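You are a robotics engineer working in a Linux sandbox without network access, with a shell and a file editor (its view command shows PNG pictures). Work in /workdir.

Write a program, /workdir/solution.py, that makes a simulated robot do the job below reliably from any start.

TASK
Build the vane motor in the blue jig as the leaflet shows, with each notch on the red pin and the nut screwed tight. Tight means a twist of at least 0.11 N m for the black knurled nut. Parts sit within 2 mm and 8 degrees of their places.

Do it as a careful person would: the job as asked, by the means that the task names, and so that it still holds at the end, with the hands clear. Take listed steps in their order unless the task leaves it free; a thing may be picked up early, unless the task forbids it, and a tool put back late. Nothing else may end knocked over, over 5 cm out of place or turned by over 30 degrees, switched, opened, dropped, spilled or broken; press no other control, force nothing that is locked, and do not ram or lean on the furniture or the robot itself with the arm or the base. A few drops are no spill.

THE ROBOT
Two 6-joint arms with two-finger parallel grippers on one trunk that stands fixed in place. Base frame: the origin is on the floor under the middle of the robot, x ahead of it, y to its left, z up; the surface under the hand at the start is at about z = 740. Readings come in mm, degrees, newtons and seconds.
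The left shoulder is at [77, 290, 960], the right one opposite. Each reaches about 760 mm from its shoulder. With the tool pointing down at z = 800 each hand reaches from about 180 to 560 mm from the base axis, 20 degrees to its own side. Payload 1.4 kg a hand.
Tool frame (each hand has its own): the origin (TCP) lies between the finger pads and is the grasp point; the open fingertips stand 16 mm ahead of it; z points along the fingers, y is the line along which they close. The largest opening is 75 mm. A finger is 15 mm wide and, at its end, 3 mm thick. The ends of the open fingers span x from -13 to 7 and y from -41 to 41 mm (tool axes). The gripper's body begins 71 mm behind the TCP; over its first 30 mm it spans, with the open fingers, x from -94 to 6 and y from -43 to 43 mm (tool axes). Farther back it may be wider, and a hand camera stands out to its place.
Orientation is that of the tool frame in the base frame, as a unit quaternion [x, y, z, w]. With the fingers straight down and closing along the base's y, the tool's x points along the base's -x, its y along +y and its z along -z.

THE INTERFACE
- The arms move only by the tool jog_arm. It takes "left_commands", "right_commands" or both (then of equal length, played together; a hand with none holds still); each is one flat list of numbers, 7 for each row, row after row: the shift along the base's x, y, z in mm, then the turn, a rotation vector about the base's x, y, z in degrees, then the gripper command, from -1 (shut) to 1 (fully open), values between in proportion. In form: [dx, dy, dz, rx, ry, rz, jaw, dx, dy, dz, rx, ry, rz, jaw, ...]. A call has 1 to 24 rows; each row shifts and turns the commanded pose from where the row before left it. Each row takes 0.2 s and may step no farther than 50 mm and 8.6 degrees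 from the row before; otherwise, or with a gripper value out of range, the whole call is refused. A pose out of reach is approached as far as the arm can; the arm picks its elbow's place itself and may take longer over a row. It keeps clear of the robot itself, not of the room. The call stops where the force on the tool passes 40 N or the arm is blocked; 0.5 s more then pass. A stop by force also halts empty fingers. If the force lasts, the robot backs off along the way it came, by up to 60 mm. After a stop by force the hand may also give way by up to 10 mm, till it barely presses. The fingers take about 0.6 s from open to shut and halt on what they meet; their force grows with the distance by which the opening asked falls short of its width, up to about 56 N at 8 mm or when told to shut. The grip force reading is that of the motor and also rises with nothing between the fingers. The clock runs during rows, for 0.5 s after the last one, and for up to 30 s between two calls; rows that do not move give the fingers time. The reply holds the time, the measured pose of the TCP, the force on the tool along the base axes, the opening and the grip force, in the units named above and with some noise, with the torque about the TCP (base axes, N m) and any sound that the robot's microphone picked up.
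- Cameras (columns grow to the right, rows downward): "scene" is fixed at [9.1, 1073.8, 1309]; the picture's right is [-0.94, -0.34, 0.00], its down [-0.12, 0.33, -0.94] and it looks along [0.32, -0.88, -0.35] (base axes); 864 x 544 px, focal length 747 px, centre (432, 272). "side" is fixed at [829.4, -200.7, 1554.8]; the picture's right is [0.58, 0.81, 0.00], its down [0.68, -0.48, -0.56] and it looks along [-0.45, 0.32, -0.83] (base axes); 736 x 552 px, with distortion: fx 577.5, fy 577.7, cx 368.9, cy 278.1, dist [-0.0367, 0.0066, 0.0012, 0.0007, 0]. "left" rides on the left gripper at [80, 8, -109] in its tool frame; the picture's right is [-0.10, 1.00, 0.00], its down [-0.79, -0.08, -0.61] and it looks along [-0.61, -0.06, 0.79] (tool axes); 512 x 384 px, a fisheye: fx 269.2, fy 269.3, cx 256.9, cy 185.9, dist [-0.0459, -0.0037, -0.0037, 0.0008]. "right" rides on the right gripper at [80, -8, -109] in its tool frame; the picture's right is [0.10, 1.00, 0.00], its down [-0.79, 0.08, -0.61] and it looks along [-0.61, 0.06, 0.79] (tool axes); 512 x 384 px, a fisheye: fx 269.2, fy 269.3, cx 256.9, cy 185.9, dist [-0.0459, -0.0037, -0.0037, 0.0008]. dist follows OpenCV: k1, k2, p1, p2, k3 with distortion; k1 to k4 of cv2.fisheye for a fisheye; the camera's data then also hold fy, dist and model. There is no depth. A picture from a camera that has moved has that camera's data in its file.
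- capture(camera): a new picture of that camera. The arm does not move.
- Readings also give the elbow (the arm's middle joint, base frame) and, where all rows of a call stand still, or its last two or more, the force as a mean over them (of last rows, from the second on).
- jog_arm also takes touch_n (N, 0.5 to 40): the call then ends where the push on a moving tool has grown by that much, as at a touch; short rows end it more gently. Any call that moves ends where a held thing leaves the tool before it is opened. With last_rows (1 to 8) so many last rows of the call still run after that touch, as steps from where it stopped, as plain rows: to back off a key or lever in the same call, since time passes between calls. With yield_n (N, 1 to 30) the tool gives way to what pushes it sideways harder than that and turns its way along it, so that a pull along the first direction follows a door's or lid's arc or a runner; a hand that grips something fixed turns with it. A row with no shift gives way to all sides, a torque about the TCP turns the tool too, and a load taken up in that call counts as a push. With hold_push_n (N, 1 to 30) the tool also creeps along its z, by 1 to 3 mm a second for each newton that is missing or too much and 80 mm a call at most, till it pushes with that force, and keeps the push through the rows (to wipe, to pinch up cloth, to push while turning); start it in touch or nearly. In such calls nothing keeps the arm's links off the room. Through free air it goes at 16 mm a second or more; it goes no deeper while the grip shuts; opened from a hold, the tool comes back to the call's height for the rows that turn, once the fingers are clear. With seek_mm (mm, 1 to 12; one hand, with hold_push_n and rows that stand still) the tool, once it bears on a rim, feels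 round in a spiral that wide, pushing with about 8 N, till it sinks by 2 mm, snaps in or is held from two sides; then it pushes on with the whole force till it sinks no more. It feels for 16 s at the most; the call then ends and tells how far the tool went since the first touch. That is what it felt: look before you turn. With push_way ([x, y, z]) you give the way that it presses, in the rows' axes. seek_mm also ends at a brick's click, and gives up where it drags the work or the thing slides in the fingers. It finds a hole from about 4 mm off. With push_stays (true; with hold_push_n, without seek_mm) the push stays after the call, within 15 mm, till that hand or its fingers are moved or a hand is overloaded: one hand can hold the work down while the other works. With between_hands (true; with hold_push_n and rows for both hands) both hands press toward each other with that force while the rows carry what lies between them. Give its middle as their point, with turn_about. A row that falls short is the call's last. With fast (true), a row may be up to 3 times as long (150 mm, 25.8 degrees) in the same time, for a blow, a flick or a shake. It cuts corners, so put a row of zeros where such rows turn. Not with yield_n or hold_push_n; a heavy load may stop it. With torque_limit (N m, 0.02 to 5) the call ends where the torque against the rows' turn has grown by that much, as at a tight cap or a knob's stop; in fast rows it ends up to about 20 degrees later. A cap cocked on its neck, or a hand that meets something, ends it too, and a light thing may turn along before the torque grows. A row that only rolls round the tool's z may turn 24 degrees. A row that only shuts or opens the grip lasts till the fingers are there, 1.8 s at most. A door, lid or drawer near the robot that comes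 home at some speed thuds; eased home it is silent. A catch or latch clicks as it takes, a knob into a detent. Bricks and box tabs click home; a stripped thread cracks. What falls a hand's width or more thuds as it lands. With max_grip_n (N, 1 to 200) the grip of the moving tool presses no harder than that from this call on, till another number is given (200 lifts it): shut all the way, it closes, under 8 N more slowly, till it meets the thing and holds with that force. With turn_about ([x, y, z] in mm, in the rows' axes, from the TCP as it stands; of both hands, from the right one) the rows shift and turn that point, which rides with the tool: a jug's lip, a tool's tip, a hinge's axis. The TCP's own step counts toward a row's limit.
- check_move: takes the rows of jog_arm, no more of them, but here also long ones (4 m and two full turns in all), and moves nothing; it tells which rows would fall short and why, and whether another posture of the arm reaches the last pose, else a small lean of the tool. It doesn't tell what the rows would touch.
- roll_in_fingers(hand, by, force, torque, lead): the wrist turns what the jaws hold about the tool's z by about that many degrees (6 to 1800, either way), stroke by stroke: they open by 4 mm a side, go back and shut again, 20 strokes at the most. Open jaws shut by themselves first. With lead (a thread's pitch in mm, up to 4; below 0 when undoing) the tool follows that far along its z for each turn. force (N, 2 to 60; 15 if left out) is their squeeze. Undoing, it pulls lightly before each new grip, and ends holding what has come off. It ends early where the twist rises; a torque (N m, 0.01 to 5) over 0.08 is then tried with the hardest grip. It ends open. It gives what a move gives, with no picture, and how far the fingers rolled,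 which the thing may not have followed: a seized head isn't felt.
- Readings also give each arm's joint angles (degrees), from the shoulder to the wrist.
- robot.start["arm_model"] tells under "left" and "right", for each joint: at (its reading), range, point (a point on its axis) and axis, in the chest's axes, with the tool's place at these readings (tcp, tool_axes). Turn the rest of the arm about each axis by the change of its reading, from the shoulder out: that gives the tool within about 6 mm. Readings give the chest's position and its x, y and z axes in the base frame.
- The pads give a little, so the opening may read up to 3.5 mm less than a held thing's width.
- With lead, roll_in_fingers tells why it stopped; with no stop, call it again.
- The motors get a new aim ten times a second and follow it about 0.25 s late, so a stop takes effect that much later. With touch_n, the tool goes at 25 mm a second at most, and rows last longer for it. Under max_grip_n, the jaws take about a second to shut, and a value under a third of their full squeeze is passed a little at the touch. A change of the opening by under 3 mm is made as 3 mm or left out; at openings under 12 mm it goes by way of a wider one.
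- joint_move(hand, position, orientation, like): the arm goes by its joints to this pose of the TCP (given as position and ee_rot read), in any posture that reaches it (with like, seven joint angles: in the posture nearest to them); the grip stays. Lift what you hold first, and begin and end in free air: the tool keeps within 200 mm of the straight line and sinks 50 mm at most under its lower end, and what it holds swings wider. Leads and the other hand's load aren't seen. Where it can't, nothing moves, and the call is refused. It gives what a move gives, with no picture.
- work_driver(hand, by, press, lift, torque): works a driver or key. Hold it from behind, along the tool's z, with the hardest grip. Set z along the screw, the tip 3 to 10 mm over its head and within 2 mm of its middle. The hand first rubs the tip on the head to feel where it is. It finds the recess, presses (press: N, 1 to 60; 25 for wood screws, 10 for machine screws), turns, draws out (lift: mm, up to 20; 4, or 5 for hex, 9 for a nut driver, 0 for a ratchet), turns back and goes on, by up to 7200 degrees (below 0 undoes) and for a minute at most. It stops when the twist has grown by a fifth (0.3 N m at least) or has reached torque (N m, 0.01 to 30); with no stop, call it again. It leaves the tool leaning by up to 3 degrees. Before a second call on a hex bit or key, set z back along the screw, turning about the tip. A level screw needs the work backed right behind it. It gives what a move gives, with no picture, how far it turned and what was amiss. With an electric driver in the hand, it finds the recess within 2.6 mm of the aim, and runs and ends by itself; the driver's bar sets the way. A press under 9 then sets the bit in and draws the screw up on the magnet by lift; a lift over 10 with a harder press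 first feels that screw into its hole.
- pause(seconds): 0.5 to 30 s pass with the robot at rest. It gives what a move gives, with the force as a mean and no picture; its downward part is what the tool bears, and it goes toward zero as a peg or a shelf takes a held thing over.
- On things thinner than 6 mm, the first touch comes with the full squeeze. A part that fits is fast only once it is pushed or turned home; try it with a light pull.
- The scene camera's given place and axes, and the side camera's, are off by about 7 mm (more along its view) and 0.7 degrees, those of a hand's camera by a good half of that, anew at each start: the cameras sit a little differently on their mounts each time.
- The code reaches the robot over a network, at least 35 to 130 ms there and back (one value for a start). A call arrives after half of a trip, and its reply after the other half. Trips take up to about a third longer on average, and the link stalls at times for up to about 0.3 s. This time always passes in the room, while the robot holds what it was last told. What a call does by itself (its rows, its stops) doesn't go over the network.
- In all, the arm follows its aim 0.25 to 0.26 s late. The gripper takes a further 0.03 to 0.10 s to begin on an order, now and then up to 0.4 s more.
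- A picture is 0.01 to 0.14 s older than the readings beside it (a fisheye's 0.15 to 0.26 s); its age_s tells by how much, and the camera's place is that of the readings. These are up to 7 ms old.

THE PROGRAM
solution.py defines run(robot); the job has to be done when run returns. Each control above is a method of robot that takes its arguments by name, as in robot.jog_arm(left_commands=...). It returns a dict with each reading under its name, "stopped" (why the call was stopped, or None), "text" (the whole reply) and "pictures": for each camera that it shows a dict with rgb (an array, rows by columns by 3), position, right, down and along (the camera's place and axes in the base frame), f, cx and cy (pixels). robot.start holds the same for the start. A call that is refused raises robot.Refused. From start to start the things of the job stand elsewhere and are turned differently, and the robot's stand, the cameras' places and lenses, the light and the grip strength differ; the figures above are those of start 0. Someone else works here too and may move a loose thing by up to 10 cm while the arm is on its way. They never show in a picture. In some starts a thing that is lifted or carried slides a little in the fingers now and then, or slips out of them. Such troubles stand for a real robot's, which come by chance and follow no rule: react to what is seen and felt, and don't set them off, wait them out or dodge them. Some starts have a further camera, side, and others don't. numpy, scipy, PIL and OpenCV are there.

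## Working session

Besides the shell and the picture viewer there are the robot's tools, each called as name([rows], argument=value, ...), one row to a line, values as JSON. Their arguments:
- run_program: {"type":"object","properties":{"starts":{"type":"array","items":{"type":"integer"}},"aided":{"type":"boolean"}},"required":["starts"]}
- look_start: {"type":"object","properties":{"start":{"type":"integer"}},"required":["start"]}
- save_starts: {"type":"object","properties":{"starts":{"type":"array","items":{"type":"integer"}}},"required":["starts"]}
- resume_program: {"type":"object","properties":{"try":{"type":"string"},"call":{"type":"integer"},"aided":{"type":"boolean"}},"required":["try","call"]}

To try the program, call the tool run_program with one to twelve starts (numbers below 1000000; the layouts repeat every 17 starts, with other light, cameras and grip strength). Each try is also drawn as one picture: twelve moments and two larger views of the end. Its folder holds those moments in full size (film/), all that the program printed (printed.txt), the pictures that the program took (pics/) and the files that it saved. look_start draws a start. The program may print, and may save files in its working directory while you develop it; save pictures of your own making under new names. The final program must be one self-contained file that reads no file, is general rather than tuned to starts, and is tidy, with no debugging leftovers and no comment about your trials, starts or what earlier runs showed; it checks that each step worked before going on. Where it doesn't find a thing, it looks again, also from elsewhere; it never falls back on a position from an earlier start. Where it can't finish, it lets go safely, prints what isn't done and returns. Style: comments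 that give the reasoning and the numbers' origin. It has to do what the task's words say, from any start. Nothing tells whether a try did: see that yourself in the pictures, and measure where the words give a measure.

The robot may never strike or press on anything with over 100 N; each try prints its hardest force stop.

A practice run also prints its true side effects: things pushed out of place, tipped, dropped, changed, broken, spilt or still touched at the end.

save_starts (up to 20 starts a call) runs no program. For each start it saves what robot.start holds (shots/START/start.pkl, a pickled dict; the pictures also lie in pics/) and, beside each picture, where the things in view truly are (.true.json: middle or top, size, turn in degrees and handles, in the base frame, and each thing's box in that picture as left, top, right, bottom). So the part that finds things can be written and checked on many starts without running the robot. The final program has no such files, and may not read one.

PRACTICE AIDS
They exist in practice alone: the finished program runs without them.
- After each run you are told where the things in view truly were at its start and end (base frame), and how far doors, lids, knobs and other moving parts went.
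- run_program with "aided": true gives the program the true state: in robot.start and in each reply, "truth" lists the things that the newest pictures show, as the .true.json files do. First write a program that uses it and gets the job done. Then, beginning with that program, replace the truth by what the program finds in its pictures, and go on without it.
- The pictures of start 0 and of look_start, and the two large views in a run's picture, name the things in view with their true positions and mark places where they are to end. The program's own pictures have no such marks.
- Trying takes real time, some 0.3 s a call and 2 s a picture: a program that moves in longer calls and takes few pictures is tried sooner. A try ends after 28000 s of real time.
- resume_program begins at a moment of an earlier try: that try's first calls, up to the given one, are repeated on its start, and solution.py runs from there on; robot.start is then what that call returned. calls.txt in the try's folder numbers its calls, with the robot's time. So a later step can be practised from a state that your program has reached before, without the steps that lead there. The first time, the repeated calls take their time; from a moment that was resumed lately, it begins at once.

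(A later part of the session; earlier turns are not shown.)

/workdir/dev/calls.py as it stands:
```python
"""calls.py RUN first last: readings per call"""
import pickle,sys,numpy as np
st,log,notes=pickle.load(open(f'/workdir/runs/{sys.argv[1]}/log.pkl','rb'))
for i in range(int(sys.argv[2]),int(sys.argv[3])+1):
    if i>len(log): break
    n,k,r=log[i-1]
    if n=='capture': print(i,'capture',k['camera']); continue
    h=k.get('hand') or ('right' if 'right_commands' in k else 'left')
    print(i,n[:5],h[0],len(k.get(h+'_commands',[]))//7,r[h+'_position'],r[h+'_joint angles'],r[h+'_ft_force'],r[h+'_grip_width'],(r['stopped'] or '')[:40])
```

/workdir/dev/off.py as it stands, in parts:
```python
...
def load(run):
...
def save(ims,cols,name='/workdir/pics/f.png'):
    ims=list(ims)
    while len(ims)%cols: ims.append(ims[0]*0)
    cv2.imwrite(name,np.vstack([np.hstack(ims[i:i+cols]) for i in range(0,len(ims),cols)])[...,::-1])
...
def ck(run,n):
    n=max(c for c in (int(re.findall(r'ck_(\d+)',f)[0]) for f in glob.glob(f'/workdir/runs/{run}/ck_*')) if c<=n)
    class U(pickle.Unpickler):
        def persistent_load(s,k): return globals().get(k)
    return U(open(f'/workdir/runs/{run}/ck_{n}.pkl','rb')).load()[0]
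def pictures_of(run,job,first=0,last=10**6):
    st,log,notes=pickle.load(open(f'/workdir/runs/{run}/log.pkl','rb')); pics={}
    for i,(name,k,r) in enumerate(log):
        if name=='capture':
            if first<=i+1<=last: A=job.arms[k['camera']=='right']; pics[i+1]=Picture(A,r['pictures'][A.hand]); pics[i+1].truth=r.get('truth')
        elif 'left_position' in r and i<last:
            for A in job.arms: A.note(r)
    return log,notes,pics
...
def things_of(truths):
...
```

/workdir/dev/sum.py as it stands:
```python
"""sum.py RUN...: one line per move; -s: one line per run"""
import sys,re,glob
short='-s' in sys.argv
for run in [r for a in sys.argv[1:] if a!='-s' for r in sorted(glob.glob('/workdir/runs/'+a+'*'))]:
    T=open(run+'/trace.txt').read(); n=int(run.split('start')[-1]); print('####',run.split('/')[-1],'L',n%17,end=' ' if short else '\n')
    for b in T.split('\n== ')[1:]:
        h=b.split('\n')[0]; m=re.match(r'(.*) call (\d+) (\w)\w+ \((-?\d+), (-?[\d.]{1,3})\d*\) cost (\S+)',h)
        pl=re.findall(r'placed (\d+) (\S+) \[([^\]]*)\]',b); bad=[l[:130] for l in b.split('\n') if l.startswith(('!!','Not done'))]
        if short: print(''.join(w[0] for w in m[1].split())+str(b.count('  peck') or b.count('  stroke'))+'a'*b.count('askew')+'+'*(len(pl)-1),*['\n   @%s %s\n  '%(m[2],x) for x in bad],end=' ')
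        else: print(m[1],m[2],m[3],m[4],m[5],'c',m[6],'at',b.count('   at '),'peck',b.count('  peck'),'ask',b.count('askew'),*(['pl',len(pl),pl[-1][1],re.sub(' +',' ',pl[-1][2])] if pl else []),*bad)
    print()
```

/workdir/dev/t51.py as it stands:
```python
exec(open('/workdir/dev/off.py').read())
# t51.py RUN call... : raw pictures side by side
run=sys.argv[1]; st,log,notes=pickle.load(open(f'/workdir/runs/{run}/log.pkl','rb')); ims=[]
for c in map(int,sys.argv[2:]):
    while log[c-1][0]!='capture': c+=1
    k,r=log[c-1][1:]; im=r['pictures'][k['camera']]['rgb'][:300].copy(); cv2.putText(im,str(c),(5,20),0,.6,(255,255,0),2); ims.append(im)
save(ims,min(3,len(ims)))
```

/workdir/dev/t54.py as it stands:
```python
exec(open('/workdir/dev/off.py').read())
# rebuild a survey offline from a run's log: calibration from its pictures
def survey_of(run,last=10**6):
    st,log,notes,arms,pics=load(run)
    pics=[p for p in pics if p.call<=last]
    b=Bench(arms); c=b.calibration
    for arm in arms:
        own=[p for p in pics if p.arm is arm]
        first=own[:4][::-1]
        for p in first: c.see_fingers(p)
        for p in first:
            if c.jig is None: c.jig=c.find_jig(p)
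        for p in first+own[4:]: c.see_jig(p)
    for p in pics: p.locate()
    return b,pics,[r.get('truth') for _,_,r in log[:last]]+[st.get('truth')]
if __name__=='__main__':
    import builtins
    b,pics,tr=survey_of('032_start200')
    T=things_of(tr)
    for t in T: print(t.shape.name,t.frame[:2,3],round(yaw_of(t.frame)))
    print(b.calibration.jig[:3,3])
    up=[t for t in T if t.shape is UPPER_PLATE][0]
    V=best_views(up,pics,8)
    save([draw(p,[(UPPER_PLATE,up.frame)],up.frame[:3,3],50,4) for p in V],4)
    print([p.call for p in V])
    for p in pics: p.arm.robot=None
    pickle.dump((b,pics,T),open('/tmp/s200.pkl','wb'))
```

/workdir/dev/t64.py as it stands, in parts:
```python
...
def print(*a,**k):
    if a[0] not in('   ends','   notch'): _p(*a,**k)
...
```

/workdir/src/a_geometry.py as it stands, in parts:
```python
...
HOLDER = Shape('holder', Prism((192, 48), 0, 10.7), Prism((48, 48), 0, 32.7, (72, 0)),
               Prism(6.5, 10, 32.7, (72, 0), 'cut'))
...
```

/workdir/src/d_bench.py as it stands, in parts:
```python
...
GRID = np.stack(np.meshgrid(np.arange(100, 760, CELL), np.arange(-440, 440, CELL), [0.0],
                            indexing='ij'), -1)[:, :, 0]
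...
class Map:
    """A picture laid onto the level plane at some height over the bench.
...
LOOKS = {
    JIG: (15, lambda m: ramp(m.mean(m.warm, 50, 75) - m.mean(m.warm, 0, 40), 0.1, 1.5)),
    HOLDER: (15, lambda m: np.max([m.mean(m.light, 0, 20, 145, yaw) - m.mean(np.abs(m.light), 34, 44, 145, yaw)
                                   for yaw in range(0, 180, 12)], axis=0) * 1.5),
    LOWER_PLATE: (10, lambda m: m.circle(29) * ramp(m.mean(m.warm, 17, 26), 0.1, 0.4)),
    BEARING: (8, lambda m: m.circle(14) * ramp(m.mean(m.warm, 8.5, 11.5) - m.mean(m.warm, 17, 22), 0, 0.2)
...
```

```bash
cd /workdir && python3 dev/sum.py -s 034 | cut -c1-220; echo; grep -n "==" -A14 runs/034_start213/trace.txt | tail -45 | cut -c1-200; echo ------; sed -n '1,45p' runs/034_start221/trace.txt | cut -c1-200; tail -22 runs/034_start221/trace.txt | cut -c1-200
```

```text
#### 034_start212 L 8 b1 lp1 r1 c1 v4 v1 v1 v1 up1 b1 n1+ s14 
#### 034_start213 L 9 b1 lp1 r0 
   @77 !! the rotor is not where it was
   
   @77 Not done: fit the rotor, fit the cylinder, fit the vane, fit the vane, fit the vane, fit the vane, fit the upper plate, fit the be
   
#### 034_start214 L 10 b8a lp2 r1 c0 c1 v1 v1 v1+ v3 up0 up0 up1 b1 n1aa 
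   @342 !! the nut sits askew in the fingers
   n1 s20 
   @400 !! bias 463 [ 0.  -0.4  1.  -1.   0.   0.1]
   
#### 034_start215 L 11 b1 lp1 r1a c1 v4+ v1+ v1+++ v1 up1 b0 b1 n1 s14 
#### 034_start216 L 12 b1 lp2 r0 r1 
   @105 !! adrift 116 [ -3.9  -1.7 -11.5   0.1   1.1  -0.6] [ 12.  57.  55.  68.  88. 107.]
   c0 c1 v2 v1+ v1+ v1 up1 b1 n1+ s12 
   @339 !! bias 428 [ 0.1  0.1 -1.1  0.4 -0.   0. ]
   
#### 034_start217 L 13 b1 lp1 r1 c1 v1 v3 v1 v1 up1 b1 n0 n1 s20 
   @257 !! STOP call 363 stopped in row 15 (left hand): the held thing left the tool; the comma []
   
#### 034_start218 L 14 b1a lp1 r1 c1 v1+ v1+ v1 v1 up1 b1 n0 n1a s13 
#### 034_start219 L 15 b0 
   @38 !! the bearing is not where it was
   b1 lp1 r1 c1 v1+ v1 v1+ v1 up1 b1 n1 s12 
#### 034_start220 L 16 b1 lp1 r1 c1aa 
   @107 !! the cylinder sits askew in the fingers
   c1 v1 v1 v1 v1 up1 b0 b0 b1 n0 n1 s12 
#### 034_start221 L 0 b1 lp0 
   @88 !! STOP call 97 stopped in row 6 (left hand): the held thing left the tool; the comman []
   
   @88 !! the left arm fell short: stopped in row 6 (left hand): the held thing left the tool; the commanded pose is now the measured one
   lp1 r1 c1 
   @143 Not done: fit the vane, fit the vane, fit the vane, fit the vane, fit the upper plate, fit the bearing, fit the nut, tighten the n
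   
#### 034_start222 L 1 b1 lp1 r0 r1 c1 v1+ v1+ v1 v0 v1+ up1 b0 b1 n1 s13 
#### 034_start223 L 2 b1 lp1 r1 
   @92 !! adrift 100 [ 3.2  1.7 12.2  0.6 -1.1 -0.2] [ 35.  63.  38.  77.  90. -80.]
   c0 c1 v1 v2++ v1++ v1 up0 up0 
   @259 !! the upper plate is not where it was
   up1 b1 n1+ s14 
   @346 !! adrift 404 [ 5.8  4.5 12.5  0.7 -1.4  0.1] [  32.   60.   40.   80.   82. -114.]
   

45:== bearing call 36 right (8, 1.6666666666666665) cost 1.1 at [ 295. -228.] to [343. 106. 761.] yaws [6, 96]
46-   check bearing 222 0.93 [ 0.7 -0.5 -2.7 -0.   0.1 -0. ] z 737.3 notch 0.94
47-   check bearing 188 0.85 [ 1.2  1.2 -0.1 -0.  -0.  -0. ] z 737.1 notch 0.92
48-   felt 198 0.65 [-1.4  0.6  1.  -0.1  0.1 -0. ] level 738.2 [-3.8, -0.9, 15.3]
49-   at [-1.  -0.1 -0.6] [-0.   0.1  0.1]
50-   gripped 26.6 51.7
51-   held 160 0.79 [-0.4 -0.2 -0.2 -0.3  0.4  0.2] total [-1.3 -0.2 -0.6 -0.2  0.3  0.1]  0.79
52-   held 158 0.83 [-0.3  0.  -0.2  0.2 -0.3 -0.1] total [-1.6 -0.1 -0.8  0.   0.   0. ]  0.77
53-   jig 614 0.9 [-1.5  1.8  1.2  0.1  0.1  0.2] tilt 0.18
54-   held 159 0.74 [-0.1  0.  -0.   0.2 -0.6 -0.1] total [-1.4 -0.2 -0.6  0.  -0.3  0. ]  0.73
55-   jig 597 0.81 [ 0.   0.4 -0.1  0.1  0.3  0. ] tilt 0.47
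56-  over 3 [-0.7 -1.1  9.6 -0.4 -0.5 -0. ] [0. 0.]  
57-  peck [-0.2 -0.3 -0.1  0.3 -0.5 -0. ] [-4.1, -4.9, 1.6]
58-   held 159 0.65 [ 0.1  0.   0.1  0.4  0.  -0.2] total [-1.2 -0.2 -0.5  0.1  0.3 -0.1]  0.62
59-   jig 570 0.84 [ 0.9 -0.8  0.1 -0.2 -0.2 -0.1] tilt 0.23
--
62:== lower plate call 57 left (0, 1.0) cost 0.1 at [248. 221.] to [343. 106. 764.] yaws [-96, -90]
63-   check cylinder 284 0.98 [-1.4  0.4 -0.2  0.1  0.  -0.1] z 739.8 notch 0.4
64-   notch -0.5 0.62 before -0.0
65-   check lower plate 129 0.93 [ 1.  -0.4  1.  -0.   0.  -0.5] z 741.0 notch 0.57
66-   notch -1.0 0.29 before 0.3
67-   check lower plate 192 0.9 [-0.1 -0.6  1.9 -0.1 -0.  -1.3] z 742.9 notch 0.64
68-   at [-0.2 -1.1 -0.5] [-0.  -0.  -0.1]
69-   gripped 57.2 52.5
70-   held 161 0.89 [ 0.  -0.1 -0.3 -0.  -0.  -0.8] total [-0.1 -0.1 -0.6  0.1  0.  -0.8]  0.89
71-   notch 0.0 0.56 before -0.0
72-   held 160 0.9 [ 0.2 -0.  -0.2  0.   0.3 -0.2] total [ 0.1 -0.1 -0.8  0.1  0.3 -1.1]  0.89
73-   jig 450 0.92 [-0.   0.5  1.  -0.1  0.  -0.2] tilt 0.1
74-   held 161 0.89 [ 0.2  0.  -0.3 -0.1  0.2 -0.4] total [ 0.1 -0.1 -0.9  0.   0.2 -1.2]  0.88
75-   jig 407 0.87 [ 0.  -0.1  1.6 -0.4  0.  -0.2] tilt 0.55
76-  over 43 [-1.8 -0.8 47.1 -0.2  0.   0.4] [0. 0.]  
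--
85:== rotor call 77 left (0, 1.0) cost 0.1 at [224. -97.] to [343. 106. 748.] yaws [-6, 72]
86-   check holder 100 0.89 [ 2.3 -3.  -0.4 -0.   0.  -0.2] z 739.6 notch 0.0
87-   check rotor 174 0.3 [-16.8 -12.3  -0.3   0.    0.   39.8] z 739.7 notch 0.39
88-Trying again, because the rotor is not where it was.
89-!! the rotor is not where it was
90-     rotor [370.  -60.5] 0.28 [(0.33, 53), (0.29, 60)]  0.09
91-     rotor [301.   29.5] 0.27 [(0.36, 49), (0.34, -1)]  0.12
92-     rotor [175. -47.] 0.27 [(0.31, 11), (0.43, 29)]  0.13
93-    fallen rotor [184. -35.] 1.14 [(0.76, -62), (0.74, 115)] [0.69 0.69] 0.81
94-    fallen rotor [269.5 -23. ] 0.99 [(0.44, 0), (0.5, -2)] [0.44 0.38] 0.06
95-    fallen rotor [404.5 -48.5] 0.92 [(0.51, -3), (0.49, 1)] [0.48 0.41] 0.19
96-Not done: fit the rotor, fit the cylinder, fit the vane, fit the vane, fit the vane, fit the vane, fit the upper plate, fit the bearing, fit the nut, tighten the nut. Stopped because no arm can bri
------
   cal left 497 0.93 [ 0.  -0.   7.3 -1.6 -1.9 -0. ]
   cal left 535 0.91 [-1.5  6.2 -4.4  0.  -0.5  0.3]
   cal left 489 0.88 [-2.1  0.7 -3.5 -0.5  0.   0.1]
   cal left 727 0.84 [-1.3 -0.5 -2.6 -0.2  0.3 -0.3]
   cal left 709 0.89 [ 2.7  1.4  1.4  0.9 -0.  -0.3]
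   cal left 602 0.9 [-0.6  0.8 -0.6  0.3  0.1  0.5]
   cal left 575 0.86 [-1.  -3.8  1.3  0.1  0.  -0.3]
   cal left 590 0.91 [-0.5 -0.6 -0.9  0.3  0.2  0.1]
   cal right 753 0.79 [ 4.7 11.3  8.3  1.2 -0.1  2.9]
   cal right 958 0.79 [ 3.7 -5.1 -2.4  0.  -0.3 -0.4]
   cal right 878 0.81 [-0.4 -1.6 -3.1 -0.5  0.4 -0.3]
   cal right 639 0.92 [0.4 4.1 1.2 0.3 0.1 0.1]
   cal right 684 0.91 [ 0.7 -0.8  1.1  0.2  0.3 -0.2]
   cal right 573 0.89 [ 0.4 -0.4 -0.4  0.3  0.1 -0.1]
   cal right 611 0.84 [ 1.5  0.3 -1.6  0.5  0.2  0. ]
  jig views [8, 7]
     holder [ 662.5 -128. ] 0.45 [(0.53, -7), (0.59, -179)] [0.57 0.52] 0.46
     holder [706.   -0.5] 0.37 [(0.69, 3), (0.62, 2)] [0.54 0.53] 0.36
     holder [ 730.  -147.5] 0.32 [(0.48, -8), (0.69, -2)] [0.49 0.56] 0.41
   notch 40.0 0.29 before 0.0
   notch 38.5 0.19 before -0.0
     lower plate [544.  179.5] 0.75 [(0.84, 40), (0.83, 0)]  1.09
   notch 89.5 0.42 before -0.0
   notch 88.5 0.63 before -0.0
     lower plate [443.5 226. ] 0.74 [(0.85, 90), (0.87, 89)]  1.1
   notch -139.0 0.32 before -0.0
   notch -63.0 0.18 before 0.0
     lower plate [292.  305.5] 0.12 [(0.22, -139), (0.32, 0)]  -0.11
   notch 39.5 0.29 before 0.0
   notch 38.5 0.18 before -0.0
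     upper plate [544.  179.5] 0.75 [(0.79, 39), (0.88, 0)]  1.08
   notch -140.0 0.29 before -0.0
   notch -62.0 0.19 before -0.0
     upper plate [292.  305.5] 0.12 [(0.26, -140), (0.32, 0)]  -0.09
     bearing [323.5  -6.5] 0.79 [(0.67, 0), (0.91, 0)]  1.2
     bearing [ 494.5 -138.5] 0.72 [(0.92, 0), (0.92, 0)]  1.14
     bearing [479.5 -39.5] 0.27 [(0.23, 0), (0.45, 0)]  0.22
     bearing [ 494.5 -138.5] 0.72 [(0.92, 0), (0.92, 0)]  1.14
     bearing [479.5 -39.5] 0.27 [(0.23, 0), (0.45, 0)]  0.22
     bearing [512.5 -50. ] 0.24 [(0.4, 0), (0.23, 0)]  0.15
     cylinder [391.  76.] 0.77 [(0.96, -111), (0.91, -111)]  1.2
     cylinder [598.  -69.5] 0.34 [(0.6, -40), (0.42, -45)]  0.35
     cylinder [641.5 217. ] 0.28 [(0.46, 143), (0.47, -176)]  0.25
     rotor [314.5 139. ] 0.59 [(0.79, 4), (0.73, 3)]  0.85
     rotor [ 172. -335.] 0.29 [(0.54, 53), (0.49, 20)]  0.31
   jig 552 0.82 [-0.4 -0.3  0.2  0.   0.  -0.1] tilt 0.32
  placed 164 0.72 [-0.   0.  -0.7 -0.5 -0.2  2.1] [([500.0, 100.0, 786.0], -90.0, 0)]
== cylinder call 143 left (0, 1.0) cost 0.1 at [392.  73.] to [492. 102. 774.] yaws [-112, 90]
   check cylinder 286 0.9 [-0.8  0.2  1.5 -0.5  0.2  0.6] z 741.4 notch 0.57
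   check cylinder 300 0.94 [-0.6 -0.6  0.2 -0.3  0.2 -0.1] z 741.6 notch 0.67
   at [-0.3 -1.3 -2. ] [-0.1  0.1  0. ]
   gripped 57.1 56.0
   held 257 0.84 [-0.   0.  -0.7 -0.1 -0.4 -0. ] total [-0.4  0.  -2.1  0.  -0.4  0. ]  0.84
   held 257 0.88 [ 0.2  0.  -0.2  0.1 -0.   0. ] total [-0.3  0.  -2.3  0.2 -0.4  0. ]  0.87
   jig 479 0.84 [ 0.1 -0.1  0.2  0.2  0.   0. ] tilt 0.22
   held 258 0.79 [ 0.2  0.  -0.1  0.1  0.2 -0. ] total [-0.3  0.  -2.2  0.2 -0.2 -0. ]  0.78
   jig 461 0.86 [-0.9 -0.7 -0.7  0.  -0.   0. ] tilt 0.26
  over 33 [-0.6  0.6 38.   0.3  0.3  0.1] [0. 0.]  
  peck [ 1.4  1.  27.9  0.6 -0.1 -0. ] [-5.8, 2.7, -1.5]
  lower [-0.6  1.1 14.7  0.   0.   0.1] [0.5, -0.1, 1.1]
  lower [0.5 0.8 1.9 0.  0.1 0. ] [0.8, 0.4, 0.4]
  lower [-0.8  1.3 -0.9 -0.   0.  -0.1] [-1.2, 1.0, 1.3]
   held 260 0.73 [-0.1  0.1 -0.  -0.1 -0.1 -0.1] total [-0.6  0.1 -2.1 -0.1 -0.5 -0.1]  0.71
   jig 413 0.74 [-0.7 -1.6  0.   0.1  0.  -0. ] tilt 0.38
   jig 538 0.73 [ 0.3  1.   0.5  0.4  0.1 -0. ] tilt 0.78
  placed 211 0.88 [-0.4  0.5 -1.2 -1.  -0.5  0.1] [([499.0, 100.0, 786.0], -90.0, 0)]
Not done: fit the vane, fit the vane, fit the vane, fit the vane, fit the upper plate, fit the bearing, fit the nut, tighten the nut. Stopped because no arm can bring the vane to the jig.
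```

View /workdir/runs/034_start213/film.png

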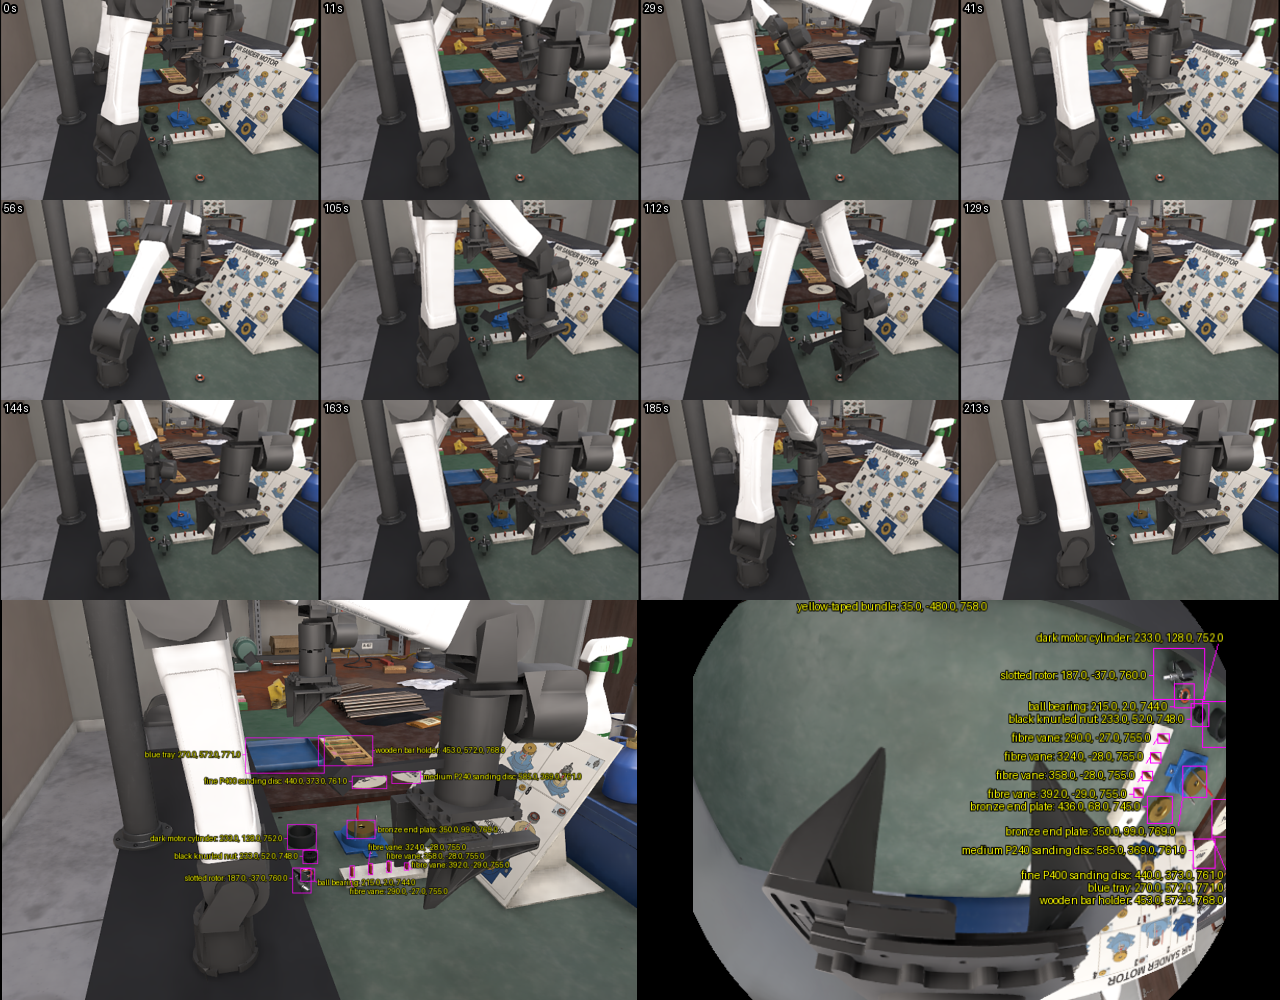

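```bash
cd /workdir && python3 - <<'EOF'
import pickle,numpy as np
st,log,notes=pickle.load(open('runs/034_start213/log.pkl','rb'))
last=None
for i,(n,k,r) in enumerate(log,1):
    t=[(x['centre'],x['yaw'],x['tilt']) for x in r.get('truth',[]) if 'rotor' in x['name']]
    if i>70 or (t and t!=last):
        h=k.get('hand') or k.get('camera') or ('right' if 'right_commands' in k else 'left')
        print(i,n,h,r.get('clock'),r.get(h+'_position'),r.get(h+'_ft_force'),t)
    if t: last=t
EOF
sed -n '45,75p' runs/034_start221/trace.txt | cut -c1-200; python3 dev/t51.py 034_start221 2 4 6 8 
```

```text
1 jog_arm right 3.2 [258.1, -330.6, 951.1] [2.7, 1.4, 1.6] [([229.0, -102.0, 778.0], -169.0, 0)]
71 jog_arm left 156.7 [345.4, 95.6, 803.8] [-0.1, -0.7, -0.7] [([229.0, -102.0, 778.0], -169.0, 0)]
72 jog_arm left 158.6 [345.4, 94.0, 789.8] [0.2, -0.9, -0.9] [([229.0, -102.0, 778.0], -169.0, 0)]
73 jog_arm left 160.2 [346.1, 95.1, 780.7] [-1.3, 0.5, 2.7] [([229.0, -102.0, 778.0], -169.0, 0)]
74 capture left None None None [([229.0, -102.0, 778.0], -169.0, 0)]
75 jog_arm left 162.9 [345.1, 95.6, 803.9] [-1.4, -0.9, -2.8] [([229.0, -102.0, 778.0], -169.0, 0)]
76 jog_arm left 164.1 [345.0, 95.5, 803.5] [-0.1, -0.8, -0.7] [([229.0, -102.0, 778.0], -169.0, 0)]
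77 capture left None None None [([229.0, -102.0, 778.0], -169.0, 0)]
78 jog_arm left 169.7 [221.2, -105.4, 856.2] [-1.0, 1.8, 0.1] [([187.0, -37.0, 760.0], -154.0, 90)]
79 capture left None None None [([187.0, -37.0, 760.0], -154.0, 90)]
80 jog_arm left 172.0 [221.1, -103.6, 884.0] [-1.4, 0.8, -2.6] [([187.0, -37.0, 760.0], -154.0, 90)]
81 jog_arm left 177.2 [262.1, 326.9, 948.3] [2.9, 0.5, 1.6] [([187.0, -37.0, 760.0], -154.0, 90)]
82 jog_arm right 180.7 [227.4, -84.3, 869.5] [0.7, -0.7, 2.0] [([187.0, -37.0, 760.0], -154.0, 90)]
83 capture right None None None [([187.0, -37.0, 760.0], -154.0, 90)]
84 jog_arm right 185.4 [210.8, -108.6, 869.4] [-0.3, -1.2, -0.4] [([187.0, -37.0, 760.0], -154.0, 90)]
85 capture right None None None [([187.0, -37.0, 760.0], -154.0, 90)]
86 jog_arm right 189.7 [261.5, -148.7, 871.6] [0.3, 1.3, 1.3] [([187.0, -37.0, 760.0], -154.0, 90)]
87 capture right None None None [([187.0, -37.0, 760.0], -154.0, 90)]
88 jog_arm right 213.2 [258.1, -335.5, 951.7] [-0.8, 0.8, -2.3] [([187.0, -37.0, 760.0], -154.0, 90)]
     rotor [ 172. -335.] 0.29 [(0.54, 53), (0.49, 20)]  0.31
     rotor [556. -65.] 0.27 [(0.54, 30), (0.36, 39)]  0.21
     nut [ 571. -173.] 0.53 [(0.92, 0), (0.91, 0)]  0.94
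     nut [ 181.  -366.5] 0.26 [(0.62, 0), (0.58, 0)]  0.36
     nut [ 166.  -150.5] 0.26 [(0.51, 0), (0.58, 0)]  0.3
     holder [ 662.5 -128. ] 0.45 [(0.53, -7), (0.59, -179)] [0.57 0.52] 0.46
     holder [706.   -0.5] 0.37 [(0.69, 3), (0.62, 2)] [0.54 0.53] 0.36
     holder [ 730.  -147.5] 0.32 [(0.48, -8), (0.69, -2)] [0.49 0.56] 0.41
   cal left 444 0.9 [ 0.1 -3.5  3.1 -0.6 -0.  -0.4]
   cal left 375 0.91 [-1.9 -1.5  3.  -0.3  0.4 -0. ]
   cal left 439 0.92 [-2.6 -0.7 -4.4  0.   0.2 -0.3]
   cal left 1015 0.84 [-3.5 -3.  -4.  -0.3  0.2 -0.7]
   cal left 697 0.87 [ 0.8  1.7 -0.1 -0.1  0.3 -0.2]
   cal left 606 0.9 [ 0.   1.   0.1 -0.1  0.3  0.2]
   cal left 569 0.88 [-1.3 -2.8  0.9 -0.2  0.4 -0.3]
   cal left 588 0.94 [-0.1  0.5 -0.9  0.4  0.3  0.2]
   cal right 396 0.92 [-2.1  1.7 -1.5  0.4  0.   0.3]
   cal right 650 0.91 [-1.2  2.4  0.5 -0.1  0.1 -0. ]
   cal right 681 0.92 [ 0.7 -0.9  1.4 -0.1  0.1 -0.3]
   cal right 584 0.91 [ 0.1 -1.6  0.6  0.1  0.1 -0.1]
   cal right 609 0.85 [ 1.2 -1.5 -1.2 -0.2  0.3 -0. ]
  jig views [16, 12]
     holder [ 704.5 -141.5] 0.51 [(0.46, 173), (0.51, -7)] [0.53 0.58] 0.48
     holder [ 640. -113.] 0.42 [(0.65, -102), (0.62, -102)] [0.59 0.58] 0.5
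     holder [707.5  -0.5] 0.37 [(0.66, 2), (0.7, 3)] [0.66 0.66] 0.73
   notch 39.0 0.31 before 0.0
   notch 39.5 0.19 before 0.0
     lower plate [544.  179.5] 0.77 [(0.86, 39), (0.75, 0)]  1.08
   notch 89.5 0.42 before -0.0
   notch 88.0 0.47 before -0.6
     lower plate [443.5 226. ] 0.73 [(0.85, 90), (0.93, 89)]  1.11
```

```bash
cd /workdir && cat dev/t51.py dev/t55.py dev/off.py; python3 dev/calls.py 034_start221 1 34 | cut -c1-110
```

```text
exec(open('/workdir/dev/off.py').read())
# t51.py RUN call... : raw pictures side by side
run=sys.argv[1]; st,log,notes=pickle.load(open(f'/workdir/runs/{run}/log.pkl','rb')); ims=[]
for c in map(int,sys.argv[2:]):
    while log[c-1][0]!='capture': c+=1
    k,r=log[c-1][1:]; im=r['pictures'][k['camera']]['rgb'][:300].copy(); cv2.putText(im,str(c),(5,20),0,.6,(255,255,0),2); ims.append(im)
save(ims,min(3,len(ims)))
exec(open('/workdir/dev/off.py').read())
import builtins,os
V=len(sys.argv)>2 and sys.argv[2]=='v'
out=[]
def print(*a,**k):
    if a[0] in('   pockets',) or V and a[0] not in('   notch','   cal'): out.append(' '.join(map(str,a)))
runs=sys.argv[1].split(',')
for run in runs:
    st,log,notes=pickle.load(open(f'/workdir/runs/{run}/log.pkl','rb'))
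    cks=sorted(int(re.findall(r'ck_(\d+)',f)[0]) for f in glob.glob(f'/workdir/runs/{run}/ck_*'))
    if cks:
        job=ck(run,cks[0]); b=job.bench; log,notes,pics=pictures_of(run,job,0,cks[0]); pics=list(pics.values())
        T=things_of([st.get('truth')]+[r.get('truth') for _,_,r in log[:cks[0]]])
    else:
        b,pics,T=pickle.load(open('/tmp/s200.pkl','rb')) if False else (None,None,None)
        src=open('/workdir/dev/t54.py').read().split("if __name__")[0].split('\n',1)[1]; exec(src)
        b,pics,tr=survey_of(run); T=things_of(tr)
    out.clear(); t0=time.time()
    m=b.take_stock(pics[:16],False); n=16
    if m is not None and len(pics)>16: m=b.take_stock(pics,True); n=len(pics)
    errs=[]
    J=upright(*[t for t in (st.get('truth') or []) if 'jig' in t['name']][0]['centre'][:2],740,0) if any('jig' in t['name'] for t in (st.get('truth') or [])) else None
    own=[t for t in b.loose if t.slot is None]
    pairs=[(t.frame[:2,3],min((o.frame[:2,3] for o in T if o.shape is t.shape),key=lambda x:np.linalg.norm(x-t.frame[:2,3]))) for t in own if any(o.shape is t.shape for o in T)]
    X,Y=np.array(pairs)[:,0]@[1,1j],np.array(pairs)[:,1]@[1,1j]; w=np.sum((X-X.mean())*np.conj(Y-Y.mean())); w/=abs(w)
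    for o in T: z=(o.frame[:2,3]@[1,1j]-Y.mean())*w+X.mean(); o.frame=upright(z.real,z.imag,740,yaw_of(o.frame)+np.degrees(np.angle(w)))
    for t in b.loose:
        if t.slot is None:
            e=min(((apart(t.frame,o.frame),wrapped(yaw_of(t.frame)-yaw_of(o.frame),360 if t.shape is HOLDER else PARTS[t.shape].period or 1)) for o in T if o.shape is t.shape),default=(99,0))
            if e[0]>4 or abs(e[1])>12: errs.append((t.shape.name,round(e[0]),round(e[1])))
    builtins.print(run,n,len(pics),m and m.name,errs,('\n' if V else ' ').join(out),round(time.time()-t0),flush=True)
import pickle,time,sys,glob,re
for f in sorted(glob.glob('/workdir/src/*.py')): exec(compile(open(f).read(),f,'exec'))
np.set_printoptions(precision=2,suppress=True,linewidth=200)
def load(run):
    st,log,notes=pickle.load(open(f'/workdir/runs/{run}/log.pkl','rb'))
    class R: start=st
    arms=[Arm(R,h) for h in('left','right')]; pics=[]
    for i,(name,k,r) in enumerate(log):
        if name=='capture':
            A=arms[k['camera']=='right']; p=Picture(A,r['pictures'][A.hand]); p.call=i+1; pics.append(p)
        elif 'left_position' in r:
            for A in arms: A.note(r)
    return st,log,notes,arms,pics
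def draw(p,items,centre=None,half=90,scale=4,gamma=.7):
    if centre is None: x0,y0,x1,y1=0,0,512,280
    else:
        u=p.project(np.array(centre,float)[None])[0]; x0=int(np.clip(u[0]-half,0,512-2*half)); y0=int(np.clip(u[1]-half,0,384-2*half)); x1,y1=x0+2*half,y0+2*half
    im=cv2.resize(((p.rgb[y0:y1,x0:x1]/255)**gamma*255).astype(np.uint8),None,fx=scale,fy=scale,interpolation=cv2.INTER_CUBIC)
    for k,(sh,fr,*bl) in enumerate(items):
        P=usable_edges(sh,fr,p,bl[0] if bl else ())[0]
        for u in p.project(carry(fr,P))[::2]: cv2.circle(im,tuple(int(v) for v in np.round((u-[x0,y0]+.5)*scale-.5)),1,[(255,0,255),(0,255,0),(255,255,0)][k%3],-1)
    return im
def save(ims,cols,name='/workdir/pics/f.png'):
    ims=list(ims)
    while len(ims)%cols: ims.append(ims[0]*0)
    cv2.imwrite(name,np.vstack([np.hstack(ims[i:i+cols]) for i in range(0,len(ims),cols)])[...,::-1])
import io
def ck(run,n):
    n=max(c for c in (int(re.findall(r'ck_(\d+)',f)[0]) for f in glob.glob(f'/workdir/runs/{run}/ck_*')) if c<=n)
    class U(pickle.Unpickler):
        def persistent_load(s,k): return globals().get(k)
    return U(open(f'/workdir/runs/{run}/ck_{n}.pkl','rb')).load()[0]
def pictures_of(run,job,first=0,last=10**6):
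    st,log,notes=pickle.load(open(f'/workdir/runs/{run}/log.pkl','rb')); pics={}
    for i,(name,k,r) in enumerate(log):
        if name=='capture':
            if first<=i+1<=last: A=job.arms[k['camera']=='right']; pics[i+1]=Picture(A,r['pictures'][A.hand]); pics[i+1].truth=r.get('truth')
        elif 'left_position' in r and i<last:
            for A in job.arms: A.note(r)
    return log,notes,pics
def scatter(x,y,title,xr,yr,c=None,size=(400,330)):
    im=np.full((size[1],size[0],3),255,np.uint8); P=lambda a,b:(int((a-xr[0])/(xr[1]-xr[0])*size[0]),int((yr[1]-b)/(yr[1]-yr[0])*size[1]))
    for v in np.arange(np.ceil(xr[0]),xr[1]): cv2.line(im,P(v,yr[0]),P(v,yr[1]),(220,)*3 if v else (120,)*3)
    for v in np.arange(np.ceil(yr[0]*2)/2,yr[1],.5): cv2.line(im,P(xr[0],v),P(xr[1],v),(220,)*3 if v else (120,)*3)
    for i,(a,b) in enumerate(zip(x,y)):
        t=0.5 if c is None else float(np.clip(c[i],0,1)); cv2.circle(im,P(a,b),2,(int(255*t),int(160*(1-abs(2*t-1))),int(255*(1-t))),-1)
    cv2.putText(im,title,(4,14),0,.5,(0,0,0),1); cv2.rectangle(im,(0,0),(size[0]-1,size[1]-1),(0,0,0)); return im
SURVEYS={s:glob.glob(f'/workdir/runs/01[56]_start{102+s}')[0].split('/')[-1] for s in range(17)}
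def things_of(truths):
    T={}
    for tr in truths:
        for t in (tr or []): T[(t['name'],round(t['centre'][0]/6),round(t['centre'][1]/6))]=t
    out=[]
    for (n,*_),t in T.items():
        c=t['centre']
        sh={'ball bearing':BEARING,'black knurled nut':NUT,'bronze end plate':LOWER_PLATE if t.get('tilt',0)>90 else UPPER_PLATE,'dark motor cylinder':CYLINDER,'slotted rotor':ROTOR,'fibre vane':VANE,'nylon parts holder':HOLDER}.get(n)
        if sh and not any(o.shape is sh and np.hypot(*(o.frame[:2,3]-c[:2]))<5 for o in out): out.append(Thing(sh,upright(c[0],c[1],744 if sh is VANE else 740,t['yaw']+(-90 if sh is HOLDER else 180))))
    return out
def surveyed(s):
    run=SURVEYS[s]; st,log,notes=pickle.load(open(f'/workdir/runs/{run}/log.pkl','rb')); job=ck(run,len(log)); b=job.bench
    b.holder=b.loose[0]; P=np.concatenate([carry(t.frame,t.shape.points) for t in b.things()]); b.corners=np.array([P.min(0),P.max(0)])
    for t in b.loose:
        if not hasattr(t,'slot'): t.slot=None
        t.balked=[]
    for a in job.arms: a.bend=29
    b.edge=b.calibration.jig[1,3]+178; job.spanner=None; job.failures=0
    return job
class _L:
    log=[]; notes=[]; base=0
LOG=_L
def drawfit(p,shape,frame,box=(0,0,512,280),scale=3,blockers=(),gamma=.8):
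    x0,y0,x1,y1=box
    im=cv2.resize(((p.rgb[y0:y1,x0:x1]/255)**gamma*255).astype(np.uint8),None,fx=scale,fy=scale,interpolation=cv2.INTER_CUBIC)
    P,T,S=usable_edges(shape,frame,p,blockers); px,n,_=p.across(carry(frame,P),T@frame[:3,:3].T); off,st=p.nearest_edges(px,n,3)
    c=lambda u:tuple(int(v) for v in np.round((u-[x0,y0]+.5)*scale-.5))
    for u,nn,o,s in zip(px,n,off,st):
        if s>0: cv2.line(im,c(u),c(u+nn*o*3),(0,0,255),1)
        cv2.circle(im,c(u),1,(0,200,0) if s>0 and abs(o)<.8 else (255,0,255),-1)
    return im
1 jog_a r 13 [259.5, -329.8, 950.0] [-6.7, -5.6, 0.0, 116.7, 68.7, 90.4, -6.9] [2.5, 0.1, 1.1] 75.1 
2 jog_a l 10 [248.7, 180.2, 951.1] [27.2, -1.9, 0.0, 113.1, 68.7, 89.9, 27.1] [2.3, -2.0, 1.5] 75.1 
3 capture left
4 jog_a l 10 [373.7, 158.3, 939.8] [23.2, 21.0, 0.0, 88.1, 65.9, 91.2, 13.5] [-4.2, 1.8, -1.6] 75.1 
5 capture left
6 jog_a l 9 [448.4, 139.4, 931.8] [22.4, 29.4, 0.0, 77.7, 58.2, 91.9, 7.2] [-4.6, 0.5, -1.2] 75.1 
7 capture left
8 jog_a l 9 [400.0, 57.9, 926.0] [35.5, 29.0, 0.0, 79.6, 56.9, 90.2, 0.5] [1.5, -1.1, -0.5] 75.1 
9 capture left
10 jog_a l 19 [496.9, 104.6, 873.4] [28.9, 43.5, 0.0, 69.1, 64.5, 89.4, -108.3] [0.2, 0.0, 1.5] 75.1 
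11 capture left
12 jog_a l 20 [419.6, 132.0, 873.5] [24.4, 13.5, 0.0, 117.8, 16.2, 86.6, -6.5] [2.1, -2.1, 0.1] 75.1 
13 capture left
14 jog_a l 16 [440.3, 29.5, 871.4] [40.9, 42.9, 0.0, 70.6, 61.4, 119.9, 83.6] [-3.1, 3.5, -0.3] 75.1 
15 capture left
16 jog_a l 13 [503.2, 88.6, 874.9] [20.5, 46.8, 0.0, 62.9, 67.4, 89.6, 108.5] [-2.9, 1.8, 0.2] 75.1 
17 capture left
18 jog_a l 18 [261.9, 333.1, 946.4] [-7.2, -7.0, 0.0, 118.5, 66.1, 90.3, -8.8] [2.5, -0.3, 1.7] 75.1 
19 jog_a r 11 [250.1, -179.5, 949.5] [27.1, -1.2, 0.0, 112.8, 68.7, 89.9, 27.3] [-1.7, -1.9, -1.3] 75.1 
20 capture right
21 jog_a r 10 [371.0, -162.0, 939.7] [22.8, 20.1, 0.0, 89.3, 65.6, 91.2, 13.0] [-4.5, -1.7, -2.3] 75.1 
22 capture right
23 jog_a r 9 [448.9, -141.0, 931.8] [22.2, 29.4, 0.0, 77.7, 58.2, 91.7, 6.9] [-4.3, -1.5, -0.6] 75.1 
24 capture right
25 jog_a r 9 [398.9, -60.7, 927.2] [35.1, 28.5, 0.0, 80.1, 56.8, 89.8, 0.2] [3.7, 2.0, 0.3] 75.1 
26 capture right
27 jog_a r 12 [411.0, 110.3, 874.2] [53.1, 53.0, 0.0, 52.8, 53.6, 112.6, 47.3] [-1.2, -2.9, 0.4] 75.1 
28 capture right
29 jog_a r 8 [413.0, 88.0, 870.3] [50.3, 44.1, 0.0, 70.5, 39.0, 105.8, 30.1] [3.1, 5.0, 0.0] 75.1 
30 capture right
31 jog_a r 10 [434.2, 47.1, 873.8] [42.5, 37.3, 0.0, 82.0, 29.4, 87.9, -3.8] [3.2, 3.4, -0.6] 75.1 
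32 capture right
33 jog_a r 12 [491.2, 16.0, 873.8] [31.9, 52.4, 0.0, 54.2, 55.0, 63.9, -55.4] [-5.7, -3.8, -0.9] 75.1 
34 capture right
```

```bash
cd /workdir && python3 dev/t51.py 034_start221 3 5 7 20 22 24 26 9 33
```

```text
(no output)
```

View /workdir/pics/f.png

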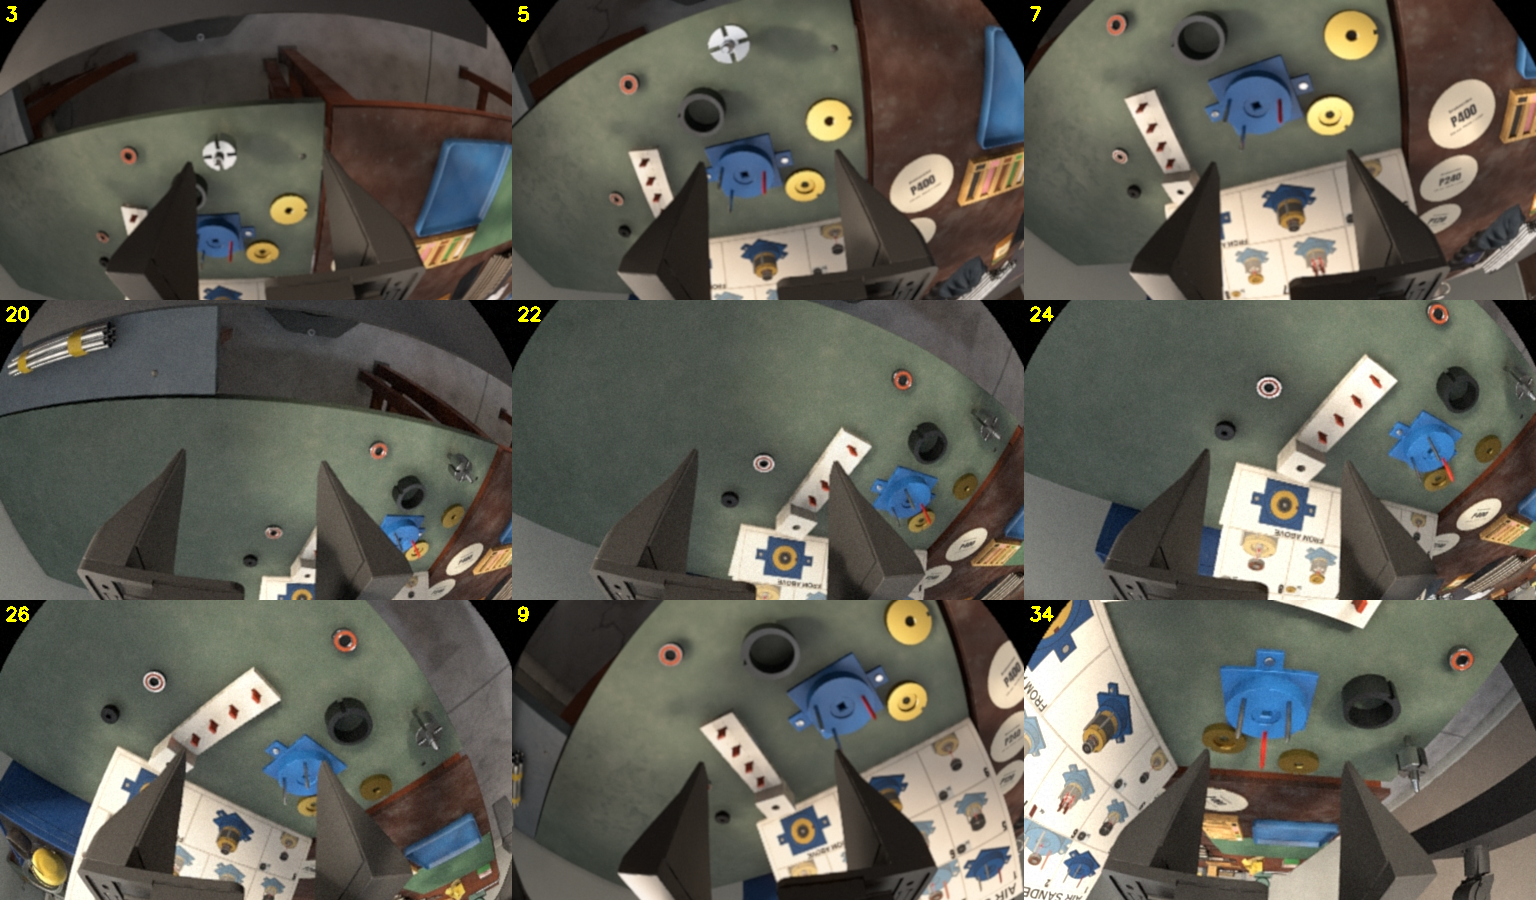

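```bash
cd /workdir && grep -h "  holder \[" runs/03[024]_*/trace.txt | awk 'NR%3==1' | cut -c1-110 | head -40; cat > dev/t72.py <<'EOF'
exec(open('/workdir/dev/off.py').read())
def print(*a,**k): pass
import builtins
run=sys.argv[1]
c=min(int(re.findall(r'ck_(\d+)',f)[0]) for f in glob.glob(f'/workdir/runs/{run}/ck_*'))
job=ck(run,c); log,notes,pics=pictures_of(run,job,0,35)
T=things_of([r.get('truth') for _,_,r in log[:35]]); H=[t for t in T if t.shape is HOLDER][0]
builtins.print(H.frame[:2,3])
i,j=np.unravel_index(np.linalg.norm(GRID[...,:2]-(H.frame[:2,3]+[-8,2]),axis=2).argmin(),GRID.shape[:2])
ims=[]
for c,p in pics.items():
    m=Map(p,15); like=LOOKS[HOLDER][1](m)
    builtins.print(c,round(m.weight[i,j],2),round(like[i-4:i+5,j-4:j+5].max(),2))
    im=np.uint8(m.rgb[i-110:i+110,j-110:j+110]); l=np.uint8(np.clip(128+100*m.light[i-110:i+110,j-110:j+110],0,255))
    ims+= [im]
save(ims,6)
EOF
python3 dev/t72.py 034_start221
```

```text
    holder [371.5  -6.5] 0.56 [(np.float64(0.97), 11), (np.float64(0.92), 10)] 1.0
    holder [514. -50.] 0.48 [(np.float64(0.98), -12), (np.float64(0.94), -12)] 0.94
    holder [431.5  -8. ] 0.53 [(np.float64(0.98), 15), (np.float64(0.98), 14)] 1.01
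    holder [488.5 -75.5] 0.5 [(np.float64(0.96), -12), (np.float64(0.98), -13)] 0.98
    holder [472.  -24.5] 0.46 [(np.float64(0.96), -14), (np.float64(0.97), -14)] 0.92
    holder [ 440.5 -125. ] 0.5 [(np.float64(0.97), 9), (np.float64(0.97), 9)] 0.97
    holder [484.  19.] 0.43 [(np.float64(0.96), 6), (np.float64(0.98), 6)] 0.9
    holder [337. -26.] 0.7 [(np.float64(0.98), -6), (np.float64(0.93), -5)] 1.16
     holder [457.   35.5] 0.55 [(0.98, 1), (0.98, 1)] 1.03
     holder [461.5  34. ] 0.56 [(0.98, 1), (0.98, 1)] 1.04
     holder [497.5 -14. ] 0.47 [(0.97, 15), (0.95, 15)] 0.93
     holder [494.5  -9.5] 0.48 [(0.88, 12), (0.97, 13)] 0.91
     holder [374.5  -6.5] 0.59 [(0.93, 10), (0.99, 11)] 1.04
     holder [464.5 -39.5] 0.49 [(0.69, -11), (0.91, 168)] 0.79
     holder [520.  -24.5] 0.49 [(0.98, -1), (0.98, -1)] 0.97
     holder [ 422.5 -176. ] 0.39 [(0.89, 161), (0.6, 161)] 0.64
     holder [ 446.5 -168.5] 0.54 [(0.97, 3), (0.99, 2)] 1.02
     holder [329.5 -21.5] 0.64 [(0.98, -6), (0.95, -6)] 1.11
     holder [431.5  -9.5] 0.57 [(0.97, 15), (0.98, 14)] 1.05
     holder [442.  -63.5] 0.54 [(0.99, -6), (0.98, -6)] 1.02
     holder [637.  158.5] 0.33 [(0.41, -90), (0.63, 89)] 0.35
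     holder [425.5 -11. ] 0.4 [(0.64, 166), (0.81, -14)] [0.68 0.96] 1.62
     holder [370. -26.] 0.61 [(0.97, 0), (0.96, 0)] [0.97 0.97] 1.66
     holder [ 439.  -123.5] 0.48 [(0.97, 9), (0.96, 9)] [0.97 0.97] 1.65
     holder [ 410.5 -143. ] 0.44 [(0.98, -4), (0.98, -4)] [0.95 0.95] 1.6
     holder [500.5  25. ] 0.53 [(0.98, 7), (0.97, 7)] [0.98 0.98] 1.67
     holder [461.5  35.5] 0.54 [(0.98, 1), (0.99, 1)] [0.98 0.98] 1.69
     holder [497.5 -14. ] 0.47 [(0.96, 15), (0.97, 15)] [0.96 0.96] 1.63
     holder [499.   -9.5] 0.56 [(0.98, 13), (0.98, 13)] [0.98 0.98] 1.68
     holder [374.5  -6.5] 0.58 [(0.95, 11), (0.98, 10)] [0.96 0.97] 1.64
     holder [ 662.5 -128. ] 0.45 [(0.53, -7), (0.59, -179)] [0.57 0.52] 0.46
     holder [ 662.5 -128. ] 0.45 [(0.53, -7), (0.59, -179)] [0.57 0.52] 0.46
     holder [ 704.5 -141.5] 0.51 [(0.46, 173), (0.51, -7)] [0.53 0.58] 0.48
     holder [524.5 -21.5] 0.57 [(0.98, -1), (0.97, -1)] [0.98 0.98] 1.68
     holder [ 422.5 -176. ] 0.57 [(0.87, 161), (0.77, -19)] [0.78 0.98] 1.67
[522. -52.]
3 0.0 0.19
5 0.19 0.37
7 0.31 -0.02
9 0.36 -0.08
11 0.69 0.62
13 0.0 0.07
15 1.0 0.19
17 0.0 0.0
20 0.0 0.02
22 0.3 0.21
24 0.56 0.22
26 0.54 0.34
28 0.64 -0.07
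30 0.92 0.1
32 1.0 0.23
34 0.0 0.09
```

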